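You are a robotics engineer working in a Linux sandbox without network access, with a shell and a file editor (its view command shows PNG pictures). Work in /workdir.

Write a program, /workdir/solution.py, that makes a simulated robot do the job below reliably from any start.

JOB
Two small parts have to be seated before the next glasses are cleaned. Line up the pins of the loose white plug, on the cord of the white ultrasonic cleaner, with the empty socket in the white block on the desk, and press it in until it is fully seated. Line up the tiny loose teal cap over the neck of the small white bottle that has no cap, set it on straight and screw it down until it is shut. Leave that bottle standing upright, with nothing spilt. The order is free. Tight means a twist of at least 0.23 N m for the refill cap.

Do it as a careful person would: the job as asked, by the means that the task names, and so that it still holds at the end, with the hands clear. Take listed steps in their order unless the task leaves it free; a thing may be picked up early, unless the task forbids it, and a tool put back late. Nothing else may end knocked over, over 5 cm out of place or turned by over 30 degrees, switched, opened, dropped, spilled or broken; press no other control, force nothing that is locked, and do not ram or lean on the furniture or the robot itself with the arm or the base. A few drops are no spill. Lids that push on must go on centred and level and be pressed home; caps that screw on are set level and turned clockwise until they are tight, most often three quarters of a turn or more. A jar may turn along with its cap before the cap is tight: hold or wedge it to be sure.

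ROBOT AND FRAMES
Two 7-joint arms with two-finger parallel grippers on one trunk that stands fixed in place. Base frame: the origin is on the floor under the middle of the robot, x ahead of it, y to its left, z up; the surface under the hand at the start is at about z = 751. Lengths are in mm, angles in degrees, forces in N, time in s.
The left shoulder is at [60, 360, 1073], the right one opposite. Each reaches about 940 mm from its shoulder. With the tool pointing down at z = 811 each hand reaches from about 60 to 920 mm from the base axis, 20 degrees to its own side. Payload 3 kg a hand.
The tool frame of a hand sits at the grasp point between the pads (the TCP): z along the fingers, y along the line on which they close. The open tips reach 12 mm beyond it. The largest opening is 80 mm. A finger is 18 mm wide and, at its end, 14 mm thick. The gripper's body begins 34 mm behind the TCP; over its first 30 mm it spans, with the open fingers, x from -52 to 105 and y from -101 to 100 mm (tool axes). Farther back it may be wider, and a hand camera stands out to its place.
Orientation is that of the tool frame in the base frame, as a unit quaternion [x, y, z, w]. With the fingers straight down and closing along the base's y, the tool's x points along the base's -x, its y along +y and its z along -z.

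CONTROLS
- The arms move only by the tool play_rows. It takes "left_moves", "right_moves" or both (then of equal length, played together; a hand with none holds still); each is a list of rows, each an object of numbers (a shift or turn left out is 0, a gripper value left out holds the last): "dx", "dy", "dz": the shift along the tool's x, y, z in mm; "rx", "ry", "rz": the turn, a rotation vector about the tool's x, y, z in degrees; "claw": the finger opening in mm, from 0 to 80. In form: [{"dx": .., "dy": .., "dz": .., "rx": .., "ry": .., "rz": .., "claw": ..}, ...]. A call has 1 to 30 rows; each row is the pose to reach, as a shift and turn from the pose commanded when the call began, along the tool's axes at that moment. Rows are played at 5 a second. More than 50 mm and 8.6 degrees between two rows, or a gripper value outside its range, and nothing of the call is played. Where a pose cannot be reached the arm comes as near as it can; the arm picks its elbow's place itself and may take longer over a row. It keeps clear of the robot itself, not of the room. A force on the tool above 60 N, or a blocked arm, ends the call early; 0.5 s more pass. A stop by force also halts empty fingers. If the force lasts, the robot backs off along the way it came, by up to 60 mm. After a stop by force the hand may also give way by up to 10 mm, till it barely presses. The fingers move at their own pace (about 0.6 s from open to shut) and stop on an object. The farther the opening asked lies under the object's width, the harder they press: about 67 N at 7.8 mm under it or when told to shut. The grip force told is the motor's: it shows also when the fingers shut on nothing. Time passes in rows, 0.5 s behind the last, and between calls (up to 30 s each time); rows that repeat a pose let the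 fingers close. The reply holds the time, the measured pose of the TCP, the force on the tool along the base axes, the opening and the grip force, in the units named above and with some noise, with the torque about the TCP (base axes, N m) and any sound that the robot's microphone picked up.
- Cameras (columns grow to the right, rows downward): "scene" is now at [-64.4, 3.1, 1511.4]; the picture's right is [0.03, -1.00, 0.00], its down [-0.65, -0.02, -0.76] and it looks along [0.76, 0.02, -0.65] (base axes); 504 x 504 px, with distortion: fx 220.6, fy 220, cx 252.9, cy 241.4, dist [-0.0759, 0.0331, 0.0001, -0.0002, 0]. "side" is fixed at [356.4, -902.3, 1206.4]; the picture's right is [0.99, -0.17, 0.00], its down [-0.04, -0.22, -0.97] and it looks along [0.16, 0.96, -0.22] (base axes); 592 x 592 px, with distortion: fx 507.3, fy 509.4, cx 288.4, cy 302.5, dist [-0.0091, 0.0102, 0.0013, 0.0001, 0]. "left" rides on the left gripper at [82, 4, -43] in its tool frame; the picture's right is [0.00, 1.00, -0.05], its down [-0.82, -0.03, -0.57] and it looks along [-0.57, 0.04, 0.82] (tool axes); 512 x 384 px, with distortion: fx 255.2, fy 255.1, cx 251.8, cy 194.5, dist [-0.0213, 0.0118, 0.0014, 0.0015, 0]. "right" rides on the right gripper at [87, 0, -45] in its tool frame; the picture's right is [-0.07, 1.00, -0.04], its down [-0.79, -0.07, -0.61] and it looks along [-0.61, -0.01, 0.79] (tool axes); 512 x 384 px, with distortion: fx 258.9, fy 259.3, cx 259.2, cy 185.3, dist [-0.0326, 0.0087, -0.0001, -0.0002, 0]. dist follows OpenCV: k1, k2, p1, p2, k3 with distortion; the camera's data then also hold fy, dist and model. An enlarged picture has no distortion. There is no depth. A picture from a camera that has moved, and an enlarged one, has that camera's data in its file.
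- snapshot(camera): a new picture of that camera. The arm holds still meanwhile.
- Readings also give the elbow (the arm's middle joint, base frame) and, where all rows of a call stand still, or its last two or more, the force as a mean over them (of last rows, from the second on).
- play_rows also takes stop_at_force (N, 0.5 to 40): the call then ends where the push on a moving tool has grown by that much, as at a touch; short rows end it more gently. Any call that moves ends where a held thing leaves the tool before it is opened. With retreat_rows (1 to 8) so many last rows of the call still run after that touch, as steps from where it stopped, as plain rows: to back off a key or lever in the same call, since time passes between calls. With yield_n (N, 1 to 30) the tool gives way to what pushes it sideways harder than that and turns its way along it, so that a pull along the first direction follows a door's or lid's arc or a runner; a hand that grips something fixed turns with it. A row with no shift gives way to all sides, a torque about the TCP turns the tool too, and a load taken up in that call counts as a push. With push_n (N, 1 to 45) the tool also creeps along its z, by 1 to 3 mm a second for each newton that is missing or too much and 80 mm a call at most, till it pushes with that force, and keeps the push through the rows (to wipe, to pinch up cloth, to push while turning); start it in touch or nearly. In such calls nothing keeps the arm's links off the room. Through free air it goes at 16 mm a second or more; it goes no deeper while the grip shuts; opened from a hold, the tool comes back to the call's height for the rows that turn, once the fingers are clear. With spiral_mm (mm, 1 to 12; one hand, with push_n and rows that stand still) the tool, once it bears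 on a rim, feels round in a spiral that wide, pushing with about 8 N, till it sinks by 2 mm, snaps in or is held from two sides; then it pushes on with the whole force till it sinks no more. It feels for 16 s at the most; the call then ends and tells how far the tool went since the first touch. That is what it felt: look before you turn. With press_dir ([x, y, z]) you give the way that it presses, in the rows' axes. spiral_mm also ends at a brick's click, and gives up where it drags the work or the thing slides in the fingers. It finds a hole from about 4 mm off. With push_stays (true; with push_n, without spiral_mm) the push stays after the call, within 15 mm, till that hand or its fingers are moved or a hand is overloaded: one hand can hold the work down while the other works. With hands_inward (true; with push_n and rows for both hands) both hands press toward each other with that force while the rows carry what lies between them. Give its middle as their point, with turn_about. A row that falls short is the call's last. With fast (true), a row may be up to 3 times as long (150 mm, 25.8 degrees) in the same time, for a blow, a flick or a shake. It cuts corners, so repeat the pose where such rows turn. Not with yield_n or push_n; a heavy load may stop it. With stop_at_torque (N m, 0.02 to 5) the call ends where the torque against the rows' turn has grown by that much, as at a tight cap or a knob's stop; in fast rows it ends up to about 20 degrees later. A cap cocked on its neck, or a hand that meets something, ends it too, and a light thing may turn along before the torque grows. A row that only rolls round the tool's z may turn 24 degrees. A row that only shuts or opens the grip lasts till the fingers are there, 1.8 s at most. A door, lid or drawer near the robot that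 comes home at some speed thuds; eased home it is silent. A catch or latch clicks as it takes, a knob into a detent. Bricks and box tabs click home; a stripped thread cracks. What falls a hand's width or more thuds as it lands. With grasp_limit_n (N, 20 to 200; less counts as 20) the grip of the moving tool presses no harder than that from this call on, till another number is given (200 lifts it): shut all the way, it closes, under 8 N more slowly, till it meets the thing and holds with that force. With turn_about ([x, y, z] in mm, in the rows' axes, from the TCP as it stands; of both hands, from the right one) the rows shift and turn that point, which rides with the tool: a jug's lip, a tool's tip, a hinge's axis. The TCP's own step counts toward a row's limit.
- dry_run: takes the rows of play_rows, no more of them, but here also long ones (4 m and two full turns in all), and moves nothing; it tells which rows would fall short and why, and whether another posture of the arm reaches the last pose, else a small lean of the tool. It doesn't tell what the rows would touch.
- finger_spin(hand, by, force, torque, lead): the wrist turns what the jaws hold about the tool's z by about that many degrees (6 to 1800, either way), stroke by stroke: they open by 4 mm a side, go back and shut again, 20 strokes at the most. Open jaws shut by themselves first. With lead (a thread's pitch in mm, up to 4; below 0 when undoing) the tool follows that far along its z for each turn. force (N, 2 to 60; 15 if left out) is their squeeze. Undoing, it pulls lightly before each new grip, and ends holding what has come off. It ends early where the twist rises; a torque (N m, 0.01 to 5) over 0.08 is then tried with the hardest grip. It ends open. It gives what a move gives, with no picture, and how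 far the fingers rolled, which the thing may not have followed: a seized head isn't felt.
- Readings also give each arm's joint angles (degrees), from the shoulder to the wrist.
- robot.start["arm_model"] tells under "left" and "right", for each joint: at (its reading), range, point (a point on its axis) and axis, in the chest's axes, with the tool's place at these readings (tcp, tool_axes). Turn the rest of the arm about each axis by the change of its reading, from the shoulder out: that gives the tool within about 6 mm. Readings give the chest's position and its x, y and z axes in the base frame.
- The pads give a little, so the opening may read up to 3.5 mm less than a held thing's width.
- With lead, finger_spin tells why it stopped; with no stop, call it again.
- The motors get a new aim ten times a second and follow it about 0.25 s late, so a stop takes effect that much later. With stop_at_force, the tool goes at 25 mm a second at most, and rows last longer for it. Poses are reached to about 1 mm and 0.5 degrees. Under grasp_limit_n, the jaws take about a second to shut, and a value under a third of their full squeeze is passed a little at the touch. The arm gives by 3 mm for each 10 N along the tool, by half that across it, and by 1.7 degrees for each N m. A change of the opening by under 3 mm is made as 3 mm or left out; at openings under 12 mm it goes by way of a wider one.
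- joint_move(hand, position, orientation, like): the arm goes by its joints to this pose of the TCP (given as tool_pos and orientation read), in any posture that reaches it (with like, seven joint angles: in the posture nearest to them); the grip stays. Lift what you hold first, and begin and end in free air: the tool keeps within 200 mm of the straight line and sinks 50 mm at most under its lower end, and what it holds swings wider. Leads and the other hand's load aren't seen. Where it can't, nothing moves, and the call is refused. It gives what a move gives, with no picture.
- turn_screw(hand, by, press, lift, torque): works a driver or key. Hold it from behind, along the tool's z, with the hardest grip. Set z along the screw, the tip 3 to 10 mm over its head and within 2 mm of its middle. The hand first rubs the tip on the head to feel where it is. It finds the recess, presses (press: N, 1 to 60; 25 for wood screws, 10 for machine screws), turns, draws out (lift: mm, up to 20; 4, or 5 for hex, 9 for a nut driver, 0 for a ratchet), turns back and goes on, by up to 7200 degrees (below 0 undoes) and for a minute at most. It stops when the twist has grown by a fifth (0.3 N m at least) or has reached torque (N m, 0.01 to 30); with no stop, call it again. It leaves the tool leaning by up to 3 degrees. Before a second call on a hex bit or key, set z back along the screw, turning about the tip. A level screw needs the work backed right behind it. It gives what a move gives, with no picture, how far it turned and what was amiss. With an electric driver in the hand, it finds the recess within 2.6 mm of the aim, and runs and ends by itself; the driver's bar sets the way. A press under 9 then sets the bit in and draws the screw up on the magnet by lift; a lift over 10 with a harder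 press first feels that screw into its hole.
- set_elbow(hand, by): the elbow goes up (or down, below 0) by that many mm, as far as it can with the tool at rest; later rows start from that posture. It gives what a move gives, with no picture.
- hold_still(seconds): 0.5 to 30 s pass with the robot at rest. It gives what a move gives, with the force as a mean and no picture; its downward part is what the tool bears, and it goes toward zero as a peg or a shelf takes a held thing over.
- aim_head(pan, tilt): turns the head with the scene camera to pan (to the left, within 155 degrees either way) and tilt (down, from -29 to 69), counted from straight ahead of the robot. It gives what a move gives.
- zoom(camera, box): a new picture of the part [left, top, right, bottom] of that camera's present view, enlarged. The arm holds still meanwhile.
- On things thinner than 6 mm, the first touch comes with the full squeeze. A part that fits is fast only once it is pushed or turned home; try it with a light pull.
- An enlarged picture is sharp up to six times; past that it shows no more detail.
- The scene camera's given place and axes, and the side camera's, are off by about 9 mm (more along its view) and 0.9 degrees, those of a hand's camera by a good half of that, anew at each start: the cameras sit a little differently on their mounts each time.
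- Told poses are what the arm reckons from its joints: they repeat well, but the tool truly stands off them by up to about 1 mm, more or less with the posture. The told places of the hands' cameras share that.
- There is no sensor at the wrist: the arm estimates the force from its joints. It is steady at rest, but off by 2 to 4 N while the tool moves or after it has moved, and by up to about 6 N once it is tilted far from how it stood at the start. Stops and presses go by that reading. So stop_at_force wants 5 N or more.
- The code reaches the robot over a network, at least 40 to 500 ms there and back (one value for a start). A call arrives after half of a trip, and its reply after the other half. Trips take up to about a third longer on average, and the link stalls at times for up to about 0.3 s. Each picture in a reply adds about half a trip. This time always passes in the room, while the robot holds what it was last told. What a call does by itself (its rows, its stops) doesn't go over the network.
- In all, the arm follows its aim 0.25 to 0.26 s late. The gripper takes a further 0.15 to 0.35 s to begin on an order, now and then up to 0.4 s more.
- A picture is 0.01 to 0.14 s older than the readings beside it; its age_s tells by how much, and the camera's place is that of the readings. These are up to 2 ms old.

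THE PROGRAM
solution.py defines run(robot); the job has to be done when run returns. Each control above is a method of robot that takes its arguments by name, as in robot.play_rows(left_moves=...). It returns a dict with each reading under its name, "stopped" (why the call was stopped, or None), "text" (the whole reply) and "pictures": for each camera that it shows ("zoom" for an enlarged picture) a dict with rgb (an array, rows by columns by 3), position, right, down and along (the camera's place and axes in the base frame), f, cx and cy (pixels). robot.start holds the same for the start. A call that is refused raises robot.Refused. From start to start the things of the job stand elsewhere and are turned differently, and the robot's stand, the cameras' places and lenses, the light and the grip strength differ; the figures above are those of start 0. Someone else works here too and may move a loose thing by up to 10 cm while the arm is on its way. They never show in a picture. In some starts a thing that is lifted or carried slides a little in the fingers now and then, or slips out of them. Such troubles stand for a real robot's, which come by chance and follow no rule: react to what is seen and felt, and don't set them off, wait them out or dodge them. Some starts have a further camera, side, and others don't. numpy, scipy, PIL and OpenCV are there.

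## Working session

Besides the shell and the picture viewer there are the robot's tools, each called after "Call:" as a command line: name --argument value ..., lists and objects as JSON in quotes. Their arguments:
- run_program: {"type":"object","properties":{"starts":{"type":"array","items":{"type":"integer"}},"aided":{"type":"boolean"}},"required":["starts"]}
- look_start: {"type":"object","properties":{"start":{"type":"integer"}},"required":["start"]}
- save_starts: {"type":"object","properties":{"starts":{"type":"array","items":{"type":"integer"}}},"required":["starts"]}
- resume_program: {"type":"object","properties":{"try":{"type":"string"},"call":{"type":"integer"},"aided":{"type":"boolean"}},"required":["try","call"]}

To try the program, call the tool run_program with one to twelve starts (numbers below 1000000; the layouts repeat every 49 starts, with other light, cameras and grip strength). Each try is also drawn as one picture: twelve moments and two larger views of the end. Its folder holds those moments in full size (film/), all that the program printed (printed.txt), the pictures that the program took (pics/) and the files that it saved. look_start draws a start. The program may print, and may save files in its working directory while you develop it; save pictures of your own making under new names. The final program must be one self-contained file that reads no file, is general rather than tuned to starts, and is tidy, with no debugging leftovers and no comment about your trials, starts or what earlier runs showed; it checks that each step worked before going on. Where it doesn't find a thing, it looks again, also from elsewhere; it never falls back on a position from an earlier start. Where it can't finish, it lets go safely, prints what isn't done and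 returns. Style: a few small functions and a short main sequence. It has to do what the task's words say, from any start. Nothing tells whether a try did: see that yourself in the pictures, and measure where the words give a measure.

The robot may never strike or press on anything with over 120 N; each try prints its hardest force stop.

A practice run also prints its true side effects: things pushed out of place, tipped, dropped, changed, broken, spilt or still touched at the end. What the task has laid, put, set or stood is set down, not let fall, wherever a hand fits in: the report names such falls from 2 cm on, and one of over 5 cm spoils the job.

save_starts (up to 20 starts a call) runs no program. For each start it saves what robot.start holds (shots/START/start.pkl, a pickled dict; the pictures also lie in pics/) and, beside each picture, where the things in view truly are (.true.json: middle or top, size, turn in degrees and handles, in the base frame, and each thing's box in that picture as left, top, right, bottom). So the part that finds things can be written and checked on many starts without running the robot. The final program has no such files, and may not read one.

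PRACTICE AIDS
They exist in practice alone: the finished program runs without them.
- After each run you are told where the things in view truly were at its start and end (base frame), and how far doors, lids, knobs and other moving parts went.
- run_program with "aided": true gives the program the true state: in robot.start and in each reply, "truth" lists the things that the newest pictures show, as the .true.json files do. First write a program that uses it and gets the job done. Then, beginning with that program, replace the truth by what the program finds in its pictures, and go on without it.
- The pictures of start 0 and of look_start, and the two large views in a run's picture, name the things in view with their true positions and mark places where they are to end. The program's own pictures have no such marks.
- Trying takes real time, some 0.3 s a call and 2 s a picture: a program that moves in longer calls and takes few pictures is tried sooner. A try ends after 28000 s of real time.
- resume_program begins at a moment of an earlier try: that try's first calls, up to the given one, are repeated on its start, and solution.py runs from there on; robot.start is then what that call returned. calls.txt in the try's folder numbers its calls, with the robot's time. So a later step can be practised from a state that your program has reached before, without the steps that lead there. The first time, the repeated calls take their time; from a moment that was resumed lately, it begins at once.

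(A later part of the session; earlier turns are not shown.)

```bash
cd /workdir && ls src dev runs && wc -l src/*.py && cat src/a_head.py src/b_arm.py
```

```text
dev:
aid.py
base0.py
base1.py
ds.py
kin0.py
layout.py
mk.sh
mont.py
off.py
ov.py
t1.py
t_cap.py
t_help.py
t_hook.py
t_plug.py
t_two.py
truth.py

runs:
002_start1
005_start0
006_start0
006_start1
006_start10
006_start2
006_start33
006_start36
007_start0
008_start0
009_start17
010_start17
011_start17
012_start38
013_start38
014_start23
014_start28
014_start33
014_start45
015_start17
016_start17
017_start38
017_start5
018_start38
019_start0
019_start20
019_start28
019_start38
020_start0
021_start0
022_start0
023_start0
023_start38
024_start0
024_start38
025_start0
025_start38
026_start0
027_start13
027_start32

src:
a_head.py
b_arm.py
c_move.py
d_view.py
e_fit.py
f_find.py
g_cap.py
   80 src/a_head.py
   60 src/b_arm.py
  237 src/c_move.py
   83 src/d_view.py
   94 src/e_fit.py
  133 src/f_find.py
  135 src/g_cap.py
  822 total
"""Screw the cap on the refill bottle and plug in the ultrasonic cleaner.

Lengths are in mm and angles in degrees; a pose is a 4 x 4 matrix in the base frame.
"""
import contextlib
import itertools
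from collections import namedtuple

import cv2
import numpy as np
from scipy import ndimage
from scipy.optimize import least_squares
from scipy.spatial.distance import cdist
from scipy.spatial.transform import Rotation

UP = np.array([0.0, 0.0, 1.0])
RNG = np.random.default_rng(0)
SEEDS = np.array([(-a, 20, a, 110, b, 40, c) for a in (-40, 0, 40) for b in (-90, 0, 90) for c in (-130, 40)], float)

Plan = namedtuple("Plan", "worth arm route posture")
Fit = namedtuple("Fit", "share place")


class Failed(Exception):
    """A step could not be done."""


# ---------------------------------------------------------------- geometry

def unit(v):
    return v / np.maximum(np.linalg.norm(v, axis=-1, keepdims=True), 1e-9)


def length(v):
    return np.linalg.norm(v, axis=-1)


def pose(place=(0, 0, 0), turn=(0, 0, 0)):
    """Pose (or a stack of poses) from a place and a rotation vector."""
    place, turn = np.broadcast_arrays(np.asarray(place, float), np.asarray(turn, float))
    T = np.tile(np.eye(4), place.shape[:-1] + (1, 1))
    T[..., :3, :3] = Rotation.from_rotvec(np.radians(turn)).as_matrix()
    T[..., :3, 3] = place
    return T


def turn_of(T):
    return np.degrees(Rotation.from_matrix(T[..., :3, :3]).as_rotvec())


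def inverse(T):
    return np.linalg.inv(T)


def apply(T, points):
    points = np.asarray(points, float)
    if points.ndim == 1:
        return T[..., :3, :3] @ points + T[..., :3, 3]
    return points @ np.swapaxes(T[..., :3, :3], -1, -2) + T[..., None, :3, 3]


def shifted(T, by):
    return pose(by) @ T


def tool_pose(place, heading, lean=0.0):
    """Fingers down with the camera towards heading, then the fingers swung that way by lean."""
    return pose(place, (0, 0, heading)) @ pose(turn=(0, -lean, 0)) @ pose(turn=(180, 0, 0))


def heading_of(tool):
    return np.degrees(np.arctan2(tool[0, 1], -tool[1, 1]))


def between(A, B, shares):
    """Poses on the straight way from A to B."""
    step = inverse(A) @ B
    return [A @ pose(step[..., :3, 3] * s, turn_of(step) * s) for s in shares]


# ---------------------------------------------------------------- arm model and planning

class Kinematics:
    """One arm as a chain of joints, wrapped in spheres. Works on stacks of postures."""

    def __init__(self, model, chest, camera):
        self.zero = np.array(model["at"])
        self.low, self.high = np.array(model["range"]).T
        self.points = np.array(model["point"]) + chest
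        self.axes = unit(np.array(model["axis"]))
        self.cross = np.cross(np.eye(3), self.axes[:, None])
        self.tool = pose(np.array(model["tcp"]) + chest, turn_of(np.array(model["tool_axes"]).T))
        shoulder, elbow, wrist = self.points[[1, 3, 4]]
        back = self.axes[4] * np.sign(self.axes[4] @ (elbow - wrist))
        forearm = ((0, 0, 58), (0, 65, 62), (70, 88, 42), (130, 80, 42), (190, 40, 62), (250, 0, 65), (320, 0, 68))
        self.links = [(4, wrist + b * back + s * self.axes[5], r) for b, s, r in forearm] + [
            (2, elbow, 95), (2, (shoulder + elbow) / 2, 90),
            (0, shoulder, 125), (0, shoulder - 140 * UP, 90), (0, shoulder - 280 * UP, 105)]
        self.hand = np.array(
            [(0, y, -53, 21) for y in np.linspace(-82, 82, 9)] + [(0, y, -80, 30) for y in np.linspace(-75, 75, 7)]
            + [(-38, y, z, 18) for y in (-12, 12) for z in (-54, -72)]
            + [(*apply(camera, (0, 0, -15)), 22), (60, 0, -78, 16)]
            + [(0, 88, -105, 16), (0, 0, -128, 50), (0, -62, -122, 32), (0, 0, -190, 56), (0, 0, -245, 56)])

    def chain(self, Q):
        """The motion of each link away from the model's posture."""
        a = np.radians(Q - self.zero)[..., None, None]
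        R = np.eye(3) + np.sin(a) * self.cross + (1 - np.cos(a)) * (self.cross @ self.cross)
        T = np.tile(np.eye(4), Q.shape + (1, 1))
        T[..., :3, :3] = R
        T[..., :3, 3] = self.points - np.einsum("bjkl,jl->bjk", R, self.points)
        for j in range(1, 7):
            T[:, j] = T[:, j - 1] @ T[:, j]
        return T

    def solve(self, Q, goals, steps=40):
        """Postures near Q that reach the goals, and which of them do."""
        for _ in range(steps):
            T = self.chain(Q)
            tool = T[:, 6] @ self.tool
            miss = np.c_[(goals[..., :3, 3] - tool[:, :3, 3]) / 300,
                         np.radians(turn_of(goals[..., :3, :3] @ tool[:, :3, :3].swapaxes(1, 2)))]
            axes = np.einsum("bjkl,jl->bjk", T[..., :3, :3], self.axes)
            points = np.einsum("bjkl,jl->bjk", T[..., :3, :3], self.points) + T[..., :3, 3]
            J = np.concatenate([np.cross(axes, tool[:, None, :3, 3] - points) / 300, axes], 2)
            step = np.degrees(J @ np.linalg.solve(J.swapaxes(1, 2) @ J + 1e-3 * np.eye(6), miss[..., None]))[..., 0]
            Q = np.clip(Q + step / np.maximum(1, length(step) / 40)[:, None], self.low + 2, self.high - 2)
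        return Q, length(miss) < 2e-3

    def spheres(self, Q, claw):
        """Centres and radii of the spheres. The fingertips are left out, as they go among the things."""
        T = self.chain(Q)
        hand = np.array([(0, claw / 2 + 14, -22, 13), (0, -claw / 2 - 14, -22, 13), *self.hand])
        centres = [apply(T[:, 6] @ self.tool, hand[:, :3])] + [apply(T[:, j], [c]) for j, c, _ in self.links]
        return np.concatenate(centres, 1), np.r_[hand[:, 3], [r for _, _, r in self.links]]

    def slack(self, Q):
        return np.minimum(Q - self.low, self.high - Q).min(-1)
```

```bash
cd /workdir && cat src/c_move.py src/d_view.py
```

```text
class Room:
    """Boxes that the arms keep clear of, in the desk frame.

    That frame lies on the desk under the socket's holes, with x into the socket and y to the left.
    """

    def __init__(self):
        self.desk = None
        self.boxes = {
            "shelf": [(-78, 95, 250), (235, 1000, 320)], "shelf end": [(-78, 68, 234), (235, 95, 320)],
            "shelf leg": [(50, 68, 0), (200, 105, 250)], "block": [(0, -54, 0), (70, 54, 128)],
            "cleaner": [(-252, 290, 0), (-122, 500, 100)], "glasses": [(-52, 229, 0), (-22, 365, 44)],
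            "temples": [(-40, 240, 0), (115, 380, 42)],
            "lamp": [(-80, -230, 290), (240, -80, 460)], "monitor": [(70, 400, 320), (170, 1030, 680)],
            "jug": [(-545, 600, 0), (-230, 940, 150)], "left things": [(-300, 545, 0), (235, 1200, 130)],
            "back": [(130, -400, 0), (400, 1200, 250)], "wall": [(240, -900, 0), (400, 1500, 1500)]}

    def at(self, *point):
        return apply(self.desk, point)

    def place(self, name, foot, radius, height):
        x, y, _ = apply(inverse(self.desk), foot)
        self.boxes[name] = [(x - radius, y - radius, 0), (x + radius, y + radius, height)]

    def clearance(self, centres, radii, skip):
        """For each set of spheres, the least gap to the boxes and the least height over the desk."""
        local = apply(inverse(self.desk), centres).astype(np.float32).T.copy()
        gaps = np.inf
        for name, box in self.boxes.items():
            if name not in skip:
                gaps = np.minimum(gaps, sum((v - v.clip(low, high)) ** 2 for v, low, high in zip(local, *box)))
        return (np.sqrt(gaps).T - radii).min(1), (local[2].T - radii).min(1)

    def hides(self, target, eye):
        line = np.linspace(target, eye, 100)[None]
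        return self.clearance(line, 0, skip=("glasses", "temples", "jug"))[0][0] <= 0


class Arm:
    """One arm: its readings, its moves and the choice of its postures."""

    def __init__(self, cell, side):
        self.cell, self.side = cell, side
        self.mount = inverse(self.tool) @ cell.lenses[side].pose
        self.kin = Kinematics(cell.state["arm_model"][side], cell.state["chest position"], self.mount)
        self.rest = tool_pose((400, 480 if side == "left" else -480, 1200), 180)

    def read(self, name):
        return np.array(self.cell.state[f"{self.side}_{name}"], float)

    @property
    def tool(self):
        return pose(self.read("tool_pos"), Rotation.from_quat(self.read("orientation")).as_rotvec(degrees=True))

    @property
    def other(self):
        return self.cell.right if self.side == "left" else self.cell.left

    def play(self, steps, claw=None, **options):
        """Play steps given in the tool frame; tells why the call was stopped, if it was."""
        rows = [dict(zip(("dx", "dy", "dz", "rx", "ry", "rz"), map(float, (*T[:3, 3], *turn_of(T))))) for T in steps]
        if claw is not None:
            rows = [dict(row, claw=claw) for row in rows]
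        return self.cell.do("play_rows", **{f"{self.side}_moves": rows}, **options)["stopped"]

    def move(self, goal, pace=40, **options):
        """Go straight to the goal. The last row is short, so that the arm settles exactly."""
        step = inverse(self.tool) @ goal
        way, turn = length(step[:3, 3]), length(turn_of(step))
        count = int(max(way / pace, turn / 8)) + 1
        if count > 28:
            return self.move(between(self.tool, goal, [0.5])[0], pace, **options) or self.move(goal, pace, **options)
        last = 1 / max(way / 2.5, turn / 1.2, 1)
        shares = [*np.linspace(0, 1 - last, count + 1)[1:], 1] if last < 0.5 else [1]
        return self.play(between(np.eye(4), step, shares), **options)

    def settle(self, goal):
        """Go to the goal and take out what error is left."""
        self.move(goal, 20)
        for _ in range(3):
            step = inverse(self.tool) @ goal
            if max(length(step[:3, 3]), length(turn_of(step))) < 0.3:
                break
            self.play([step @ pose((0, 0, -2.5))] * 2 + [step])

    def grip(self, claw, force=200):
        self.play([np.eye(4)], claw, grasp_limit_n=force)
        return self.read("finger_gap")

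    def clearance(self, Q, claw, skip=(), beside=None):
        """For each posture, the least gap to the room and the robot, and the least height over the desk."""
        centres, radii = self.kin.spheres(Q, claw)
        gap, height = self.cell.room.clearance(centres[:, :-3], radii[:-3], skip)
        beside = self.other.read("joint angles") if beside is None else beside
        others, sizes = self.other.kin.spheres(beside[None], 60)
        apart = (cdist(centres.reshape(-1, 3), others[0]) - sizes).min(1).reshape(len(Q), -1)
        own = length(centres[:, :-8, None] - centres[:, None, -4:]) - radii[:-8, None] - radii[-4:]
        return np.minimum(gap, np.minimum((apart - radii).min(1), own.min((1, 2)))), height

    def choose(self, routes, claw, merit=0.0, margin=25, least=0, floor=0, **room):
        """Of several routes (lists of poses) the best clear one, or None."""
        routes = np.array(routes)
        now = self.read("joint angles")
        index = np.repeat(np.arange(len(routes)), len(SEEDS) + 1)
        Q = np.tile([now, *SEEDS], (len(routes), 1))
        worth, first = np.full(len(Q), np.inf), None
        legs = [between(routes[:, k - 1], routes[:, k], (0.25, 0.5, 0.75, 1)) for k in range(1, routes.shape[1])]
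        for goals in itertools.chain([routes[:, 0]], *legs):
            Q, keep = self.kin.solve(Q, goals[index], 20 if first is None else 5)
            first = Q if first is None else first
            gap, height = self.clearance(Q, claw, **room)
            gap = np.minimum(gap, height - floor)
            worth = np.minimum(worth, 2 * np.minimum(gap / margin, 1) + np.minimum(self.kin.slack(Q) / 20, 1))
            keep &= gap > least
            if not keep.any():
                return None
            Q, index, worth, first = Q[keep], index[keep], worth[keep], first[keep]
        worth += np.broadcast_to(merit, len(routes))[index] - length(first[:, :5:2]) / 400 - length(first - now) / 600
        best = worth.argmax()
        return Plan(worth[best], self, routes[index[best]], first[best])

    def way_to(self, goal):
        """A short chain of postures from here to the goal that keeps clear of things and high over the desk."""
        claw = self.read("finger_gap")
        way = np.linspace(self.read("joint angles"), goal, 4)
        for spread in (0, 30, 30, 20, 20, 15, 15, 10, 10, 5, 5):
            ways = np.tile(way, (40 if spread else 1, 1, 1))
            ways[1:, 1:3] += spread * RNG.normal(size=ways[1:, 1:3].shape) * RNG.random((len(ways) - 1, 2, 1))
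            ways[1:, 1:3] = ways[1:, 1:3].clip(self.kin.low + 8, self.kin.high - 8)
            Q = np.linspace(ways[:, :-1], ways[:, 1:], 10, axis=2)
            gap, height = np.reshape(self.clearance(Q.reshape(-1, 7), claw), (2, -1, 3, 10))
            risk = (np.maximum(0, 1 - gap / 45) ** 3 * 30 + np.maximum(0, 1 - height / 150) ** 2 * 30).mean(2)
            best = (length(np.diff(ways, axis=1)) * (1 + risk)).sum(1).argmin()
            way, least = ways[best], np.minimum(gap, height)[best]
            if risk[best].max() < 0.1:
                break
        if least.min() < min(0, least[0, 0] - 2):
            raise Failed("the arm has no clear way")
        return way if spread else way[::3]

    def travel(self, goal):
        """Go to a posture by the joints, in stages short enough to keep to the planned way."""
        for stride in (45, 25, 25):
            way = self.way_to(goal)
            stages = [np.linspace(a, b, int(abs(b - a)[:6].max() / stride) + 2)[1:] for a, b in zip(way, way[1:])]
            with contextlib.suppress(Failed):
                for Q in np.concatenate(stages):
                    T = self.kin.chain(Q[None])[0, 6] @ self.kin.tool
                    self.cell.do("joint_move", hand=self.side, position=T[:3, 3].tolist(), like=Q.tolist(),
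                                 orientation=Rotation.from_matrix(T[:3, :3]).as_quat().tolist())
                return
        raise Failed("the arm did not get where it should")

    def park(self):
        if length((self.tool - self.rest)[:3, 3]) > 20:
            begin([self.choose([[self.rest]], 80)])

    def view(self, target, reach):
        """An enlarged picture of what lies within reach of the target."""
        return self.cell.zoom(self.side, self.tool @ self.mount, target, reach)

    def aim(self, target, side, slope, distance, rolls=range(-180, 180, 30)):
        """Point the camera at the target from about that side, slope and distance; tells whether it could."""
        for back, drop, swing in itertools.product((0, 70, 160), (0, 12, -12), (0, 20, -20)):
            camera = pose(target, (side + swing + 90) * UP) @ pose(turn=(drop - slope - 90, 0, 0))
            camera = camera @ pose((0, 0, -distance - back))
            if not self.cell.room.hides(target, camera[:3, 3]):
                routes = [[camera @ pose(turn=roll * UP) @ inverse(self.mount)] for roll in rolls]
                plan = self.choose(routes, 80, margin=50, least=20, floor=90)
                if plan:
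                    self.travel(plan.posture)
                    return True
        return False

    def approach(self, goal):
        """Go to the goal gently; on meeting something, go back."""
        start = self.tool
        if self.move(goal, 5, stop_at_force=12):
            self.move(start, 15)
            raise Failed("the hand met something on its way")
        self.settle(goal)

    def put_back(self, way):
        """Carry what is held along the way and lower it at the end till it touches."""
        for goal in way[:-1] + [shifted(way[-1], 20 * UP)]:
            self.move(goal, 20)
        self.move(way[-1], 3, stop_at_force=7)

    def withdraw(self, claw, way=80):
        """Let go and draw back along the fingers."""
        self.grip(claw)
        self.move(self.tool @ pose((0, 0, -way)), 15)


def begin(plans):
    """Bring an arm to the start of the best of the plans."""
    plan = max(filter(None, plans), key=lambda plan: plan.worth, default=None)
    if plan is None:
        raise Failed("no arm can get there")
    plan.arm.travel(plan.posture)
    return plan


class Cell:
    """The robot with its newest readings, and the room."""

    def __init__(self, robot):
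        self.robot, self.state, self.room = robot, dict(robot.start), Room()
        self.lenses = {name: View(picture) for name, picture in robot.start["pictures"].items()}
        self.corrections = {name: np.eye(4) for name in self.lenses}
        self.arms = self.left, self.right = Arm(self, "left"), Arm(self, "right")

    def do(self, control, **arguments):
        try:
            reply = getattr(self.robot, control)(**arguments)
        except self.robot.Refused as refusal:
            raise Failed(f"{control} was refused: {refusal}") from None
        self.state.update(reply)
        return reply

    def turn_head(self, pan, tilt):
        self.do("aim_head", pan=pan, tilt=tilt)
        self.lenses["scene"] = View(self.do("snapshot", camera="scene")["pictures"]["scene"])

    def view(self, target, reach):
        """An enlarged picture from the head of what lies within reach of the target."""
        return self.zoom("scene", self.lenses["scene"].pose, target, reach)

    def zoom(self, camera, place, target, reach):
        lens = self.lenses[camera]
        x, y, depth = apply(inverse(place @ self.corrections[camera]), target)
        half = lens.size * min(0.5, reach * lens.focal / depth / lens.size[1])
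        middle = np.clip(lens.middle + lens.focal * np.array([x, y]) / depth, half, lens.size - half)
        box = [int(v) for v in (*(middle - half), *(middle + half))]
        return View(self.do("zoom", camera=camera, box=box)["pictures"]["zoom"], self.corrections[camera])


# ---------------------------------------------------------------- pictures

class View:
    """A picture with its camera."""

    def __init__(self, picture, correction=np.eye(4)):
        self.rgb = cv2.GaussianBlur(np.asarray(picture["rgb"], np.float32), (0, 0), 1)
        axes = np.array([picture[name] for name in ("right", "down", "along")]).T
        self.pose = pose(picture["position"], turn_of(axes)) @ correction
        self.focal, self.middle = picture["f"], np.array([picture["cx"], picture["cy"]])
        self.size = np.array(self.rgb.shape[1::-1])
        self.tones = 3 * self.rgb - 2 * self.rgb.mean(2, keepdims=True)

    def project(self, points):
        local = apply(inverse(self.pose), points)
        return self.middle + self.focal * local[..., :2] / local[..., 2:]

    def rays(self, pixels):
        return unit(np.insert(pixels - self.middle, 2, self.focal, -1)) @ self.pose[:3, :3].T

    def on_level(self, pixels, height):
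        eye, rays = self.pose[:3, 3], self.rays(pixels)
        return eye + rays * (height - eye[2]) / rays[..., 2:]

    def scale(self, point):
        """Pixels to the mm at that point."""
        return self.focal / apply(inverse(self.pose), point)[..., 2]

    def disc(self, height, width):
        """A filter kernel of that width in mm, for things at that height in the middle of the picture."""
        size = int(width * self.scale(self.on_level(self.size / 2, height))) | 1
        return cv2.getStructuringElement(cv2.MORPH_ELLIPSE, (size, size))


def circle(radius, height=0.0):
    angles = np.linspace(0, 2 * np.pi, 48, endpoint=False)
    return np.c_[radius * np.cos(angles), radius * np.sin(angles), np.full(48, height)]


def sample(image, pixels):
    return cv2.remap(image, pixels.astype(np.float32), None, cv2.INTER_LINEAR, borderMode=cv2.BORDER_REPLICATE)


def find_holes(view, height):
    """Pixels of the socket's left and right hole: a pair of black dots on a wide, light ground."""
    grey = view.rgb.mean(2)
    ground = cv2.morphologyEx(grey, cv2.MORPH_CLOSE, view.disc(height, 10))
    dark = 0.65 - grey / (ground + 1)
    labels, count = ndimage.label(dark > 0)
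    dots = np.reshape(ndimage.center_of_mass(dark, labels, range(1, count + 1)), (-1, 2))[:, ::-1]
    places = view.on_level(dots, height)
    best, found = 0.45, None
    for pair in np.argwhere(length(places[:, None] - places - (0, 19, 0)) < 6):
        around = places[pair].mean(0) + np.r_[circle(3), circle(19)][:, ::-1]
        light = sample(grey, view.project(around[None]))
        contrast = (light.min() - sample(grey, dots[None, pair]).max()) / (light.max() + 10)
        if contrast > best:
            best, found = contrast, dots[pair]
    return found


def calibrate(sights, desk):
    """From sights of the holes (camera, view, pixels): the desk frame and how each camera really sits."""
    spreads = {"scene": [5, 5, 11, 0.6, 0.6, 0.6], "left": [3, 3, 7, 0.3, 0.3, 0.3], "right": [3, 3, 7, 0.3, 0.3, 0.3]}

    def unpack(x):
        errors = x[4:].reshape(3, 6) * list(spreads.values())
        return desk @ pose(x[:3], x[3] * UP), dict(zip(spreads, pose(errors[:, :3], errors[:, 3:])))

    def misses(x):
        frame, corrections = unpack(x)
        holes, found = apply(frame, [(0, 9.5, 80), (0, -9.5, 80)]), [x[4:]]
        for camera, view, pixels in sights:
            local = apply(inverse(view.pose @ corrections[camera]), holes)
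            a, b = (pixels - view.middle) * local[:, 2:] / view.focal - local[:, :2]
            found += [(a + b) / 0.8, (a - b) * view.scale(holes[0]) / 0.15]
        return np.concatenate(found)

    r = least_squares(misses, np.zeros(22), loss="soft_l1", f_scale=2)
    calibrate.r = r
    return unpack(r.x)
```

```bash
cd /workdir && cat src/e_fit.py src/f_find.py
```

```text
# ---------------------------------------------------------------- shapes and their outlines

def turned(*profile):
    """Points of a body of revolution, from pairs of radius and height."""
    return np.concatenate([circle(*ring) for ring in profile])


def rounded_box(size, radius):
    ball = unit(np.array(list(itertools.product((-1, -0.4, -0.01, 0.01, 0.4, 1), repeat=3))))
    return np.sign(ball) * (np.array(size) / 2 - radius) + radius * ball


# A shape is a list of convex parts. The origin is under the cap and the bottle, and in the plug's middle.
CAP = [turned((12.2, 0), (12.2, 14), (11.4, 15.2))]
BOTTLE = [turned((19.5, 0), (22.1, 2.6), (22.1, 75.5), (19, 84.3), (9.7, 91)), turned((9.7, 90), (9.7, 104))]
PLUG = [rounded_box((36, 40, 24), 4), apply(pose(turn=(90, 0, 0)), turned((4.5, 19), (4.5, 34))),
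        *(turned((2, -11), (2, -29), (1, -31)) + (x, 0, 0) for x in (-9.5, 9.5))]


def outline(shape, place, view):
    """Points on the shape's silhouette, their pixels, and the outward directions there in the picture."""
    points, normals, hulls = [], [], []
    for part in shape:
        part = apply(place, part)
        ring = cv2.convexHull(view.project(part).astype(np.float32), returnPoints=False)[:, 0]
        corners = part[np.r_[ring, ring[0]]]
        pixels = view.project(corners)
        sides = np.diff(pixels, axis=0)
        outward = unit(sides[:, ::-1] * (1, -1))
        run = np.r_[0, length(sides).cumsum()]
        stops = np.arange(0, run[-1], view.scale(place[:3, 3]))
        points.append(np.array([np.interp(stops, run, values) for values in corners.T]).T)
        normals.append(outward[np.searchsorted(run, stops, "right") - 1])
        hulls.append((outward, (outward * pixels[1:]).sum(1)))
    points, normals = np.concatenate(points), np.concatenate(normals)
    pixels = view.project(points)
    shown = ((pixels > 5) & (pixels < view.size - 5)).all(1)
    for outward, levels in hulls:
        shown &= (pixels @ outward.T - levels).max(1) > -0.1
    return points[shown], pixels[shown], normals[shown]


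def edges(shape, place, view, reach):
    """For each outline point: how a change of pose moves it, the way to the nearby edge, its blur and its strength."""
    points, pixels, normals = outline(shape, place, view)
    if not len(points):
        return np.zeros((0, 9))
    ways, scale = np.linspace(-reach, reach, 31), view.scale(points)[:, None]
    line = pixels[:, None] + (ways * scale)[..., None] * normals[:, None]
    ahead, behind = (sample(view.tones, line + side * normals[:, None]) for side in (1.5, -1.5))
    change = length(ahead - behind) / (length(ahead + behind).mean(1, keepdims=True) + 100)
    odds = (change * np.exp(-(ways / reach) ** 2) + 1e-4) ** 4
    odds /= odds.sum(1, keepdims=True)
    way = odds @ ways
    rays = view.rays(pixels) @ view.pose[:3, :3]
    across = np.c_[normals, -(normals * rays[:, :2]).sum(1) / rays[:, 2]] @ view.pose[:3, :3].T @ place[:3, :3]
    swing = np.radians(np.cross(apply(inverse(place), points), across))
    return np.c_[across, swing, way, odds @ ways ** 2 - way ** 2, np.tanh(change.max(1) / 0.04) ** 2]


def fit(shape, place, views, freedom, reaches=(8, 6, 4, 3, 2, 1.5, 1, 1, 0.7)):
    """Move the shape till its outline lies on edges. Gives the share of it that does, and the pose.

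    freedom tells how far it may shift along and turn about each of its axes in one round.
    """
    for reach in reaches:
        found = np.concatenate([edges(shape, place, view, reach) for view in views])
        J, (way, blur, strength) = found[:, :6] * freedom, found[:, 6:].T
        weighted = J.T * strength / (blur + way ** 2 + (reach / 3) ** 2) / 5
        step = np.linalg.solve(weighted @ J + np.eye(6), weighted @ way) * freedom
        place = place @ pose(step[:3], step[3:])
    return Fit((strength * (abs(way) < reach / 2)).sum() / (len(way) + 1), place)


def whiteness(view, plug):
    """For each pixel, how much more its colour is like the plug's body than like the surroundings."""
    body = np.zeros(view.rgb.shape[:2], np.uint8)
    cv2.fillConvexPoly(body, cv2.convexHull(view.project(apply(plug, PLUG[0] * 0.93)).astype(np.int32)), 1)
    red, green, blue = np.log(view.rgb + 10).reshape(-1, 3).T
    bins = np.clip([(red + green) * 7 - 40, (red - green) * 40 + 20, (blue - green) * 40 + 20], 0, 39).astype(int)
    bins = np.ravel_multi_index(bins, (40,) * 3).reshape(body.shape)
    inside, outside = (np.bincount(bins[part], minlength=40 ** 3).reshape((40,) * 3) / part.sum() for part in (body > 0, body == 0))
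    inside = np.maximum.accumulate(ndimage.gaussian_filter(inside, 0.8), axis=0)
    return (inside / (inside + 2 * ndimage.gaussian_filter(outside, 0.8) + 1e-5)).ravel()[bins].astype(np.float32)


def blobs(view, signal, height, narrow, wide):
    """Places at that height where a patch between two widths stands out in the signal, the strongest first."""
    small, large = (cv2.morphologyEx(signal, cv2.MORPH_OPEN, view.disc(height, size)) for size in (narrow, wide))
    peaks = cv2.GaussianBlur(small - large, view.disc(height, 2 * narrow).shape, 0)
    rows, columns = np.nonzero((peaks == cv2.dilate(peaks, view.disc(height, wide))) & (peaks > 2))
    return view.on_level(np.c_[columns, rows][np.argsort(-peaks[rows, columns])], height)


# ---------------------------------------------------------------- finding things

def survey(cell):
    """Find the socket, and with it the desk frame and the true seats of the cameras."""
    for arm in cell.arms:
        arm.move(arm.rest)
    height = 751 + 80
    for pan, y in ((0, -170), (-20, -400), (10, 100)):
        cell.turn_head(pan, 45)
        view = cell.view((870, y, height), 260)
        holes = find_holes(view, height)
        if holes is not None:
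            break
    else:
        raise Failed("the socket was not found")
    sights = [("scene", view, holes)]
    cell.room.desk = pose(view.on_level(holes, height).mean(0) - 80 * UP)
    cell.room.boxes["bottle"] = [(-620, -80, 0), (-220, 600, 110)]
    for arm in (cell.right, cell.left):
        for side, slope, distance, roll in ((185, 40, 330, 0), (230, 35, 220, -75), (150, 35, 220, 75),
                                            (180, 25, 160, 180), (190, 55, 240, 180)):
            target = cell.room.at(0, 0, 80)
            if arm.aim(target, side, slope, distance, (roll, roll - 30, roll + 30)):
                view = arm.view(target, 70)
                holes = find_holes(view, target[2])
                if holes is not None:
                    sights.append((arm.side, view, holes))
                    cell.room.desk, corrections = calibrate(sights, cell.room.desk)
        arm.park()
        if sum(sight[0] == arm.side for sight in sights) < 2:
            raise Failed("the socket could not be seen from near by")
    cell.corrections = corrections
    cell.turn_head(0, 45)


def spots(cell, low, high, colour, height, narrow, wide):
    """Where a thing may be in a part of the desk, with the camera that shows it: the head's, then a hand's."""
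    room, low, high = cell.room, np.array(low), np.array(high)
    middle = room.at(*(low + high) / 2, height)
    for arm in cell.arms:
        arm.park()
    for camera, side in ((cell, None), (cell.right, 250), (cell.right, 130)):
        if side is None or camera.aim(middle, side, 60, 420):
            view = camera.view(middle, max(high - low) / 2)
            for place in blobs(view, view.rgb @ np.float32(colour), middle[2], narrow, wide)[:9]:
                local = apply(inverse(room.desk), place)[:2]
                if all(local > low) and all(local < high) and not room.hides(place, view.pose[:3, 3]):
                    yield camera, place


def measure(camera, shape, foot, rise=4):
    """The fit of an upright thing that stands near that point; rise is how far its height may be off."""
    height = shape[-1][:, 2].max()
    view = camera.view(foot + height / 2 * UP, 35 + height / 2.5)
    place = fit(shape, pose(foot), [view], (8, 8, 0, 0, 0, 0), (18, 14, 10, 7, 5)).place
    return fit(shape, place, [view], (4, 4, rise, 0, 0, 0), (4, 3, 2, 1.5, 1.5, 1.2, 1.2, 1.2))


def find_bottle(cell):
    cell.room.boxes.pop("bottle", None)
    for camera, place in spots(cell, (-630, -100), (-210, 610), (1, 0, 0), 60, 22, 70):
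        share, place = measure(camera, BOTTLE, place - 60 * UP, rise=0)
        if share > 0.65:
            cell.room.place("bottle", place[:3, 3], 26, 110)
            return place[:3, 3]
    raise Failed("no standing bottle was found")


def find_cap(cell):
    for camera, place in spots(cell, (-630, -150), (-150, 610), (-1, 1, 0), 8, 14, 45):
        share, place = measure(camera, CAP, place - 8 * UP, rise=0)
        if share > 0.75:
            return place[:3, 3]
    raise Failed("the cap was not found")


def confirm(arm, shape, foot, slack):
    """The exact foot of a thing, by a look from the hand just before it is touched."""
    share, place = measure(arm, shape, foot)
    if share < 0.6 or length(place[:3, 3] - foot) > slack:
        raise Failed("a thing is no longer where it was seen")
    return place[:3, 3]


def fit_plug(views, middle, desk_height):
    """The plug's pose: first its body, then the side with the cord and the face with the pins."""
    free = (5, 5, 5, 10, 10, 10)
    turns = Rotation.random(40, random_state=RNG).as_rotvec(degrees=True)
    body = max((fit(PLUG[:1], pose(middle + RNG.normal(size=3) * 4, turn), views, free, (12, 9, 9, 6, 4, 4, 2, 1.2))
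                for turn in turns), key=lambda found: found.share).place
    white = [whiteness(view, body) for view in views]
    options = []
    for spin, flip in itertools.product((0, 90, 180, 270), (0, 180)):
        place = body @ pose(turn=spin * UP) @ pose(turn=(0, flip, 0))
        share, place = fit(PLUG, place, views, free, (4, 3, 2, 1.5, 1.5, 1.2))
        sleeve = apply(place, [(0, -y, 0) for y in range(27, 39)])
        cord = np.mean([sample(w, view.project(sleeve[None])) for view, w in zip(views, white)])
        lowest = apply(place, np.concatenate(PLUG))[:, 2].min() - desk_height - 1
        options.append(Fit(share + cord / 2 + place[2, 2] / 20 - max(0, abs(lowest) - 4) / 40, place))
    return max(options, key=lambda found: found.share)


def trace_cord(room, views, plug):
    """Points of the cord that stand off the desk near the plug: those that look white from all sides."""
    grid = np.mgrid[-130:130:3, -130:130:3, 9:140:3].reshape(3, -1, 44).transpose(1, 2, 0)
    grid = grid + (*plug[:2, 3], room.desk[2, 3])
    votes = 0
    for view in views:
        white = cv2.dilate(cv2.medianBlur(whiteness(view, plug), 5), np.ones((3, 3)))
        vote = np.clip(white * 6 - 1.5, -1.5, 1)
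        cv2.fillConvexPoly(vote, cv2.convexHull(view.project(apply(plug, PLUG[0] * 1.15)).astype(np.int32)), 0)
        vote[[0, -1]] = vote[:, [0, -1]] = 0
        votes = votes + sample(vote, view.project(grid))
    points = grid[votes > 2.2]
    return points[room.clearance(points[:, None], 12, skip=("glasses", "temples"))[0] > 0]


def find_plug(cell):
    """The pose of the loose plug and points of its cord."""
    arm, room = cell.right, cell.room
    for _, place in spots(cell, (-420, -80), (90, 340), (1, 0, 0), 28, 18, 70):
        near, wide = [], []
        for side, slope in ((250, 45), (190, 75), (185, 40), (125, 50)):
            if arm.aim(place, side, slope, 250):
                near.append(arm.view(place, 60))
                wide.append(arm.view(place + 25 * UP, 140))
        if len(near) > 1:
            share, plug = fit_plug(near, place, room.desk[2, 3])
            if share > 0.75:
                return plug, trace_cord(room, wide, plug)
    raise Failed("the plug was not found")
```

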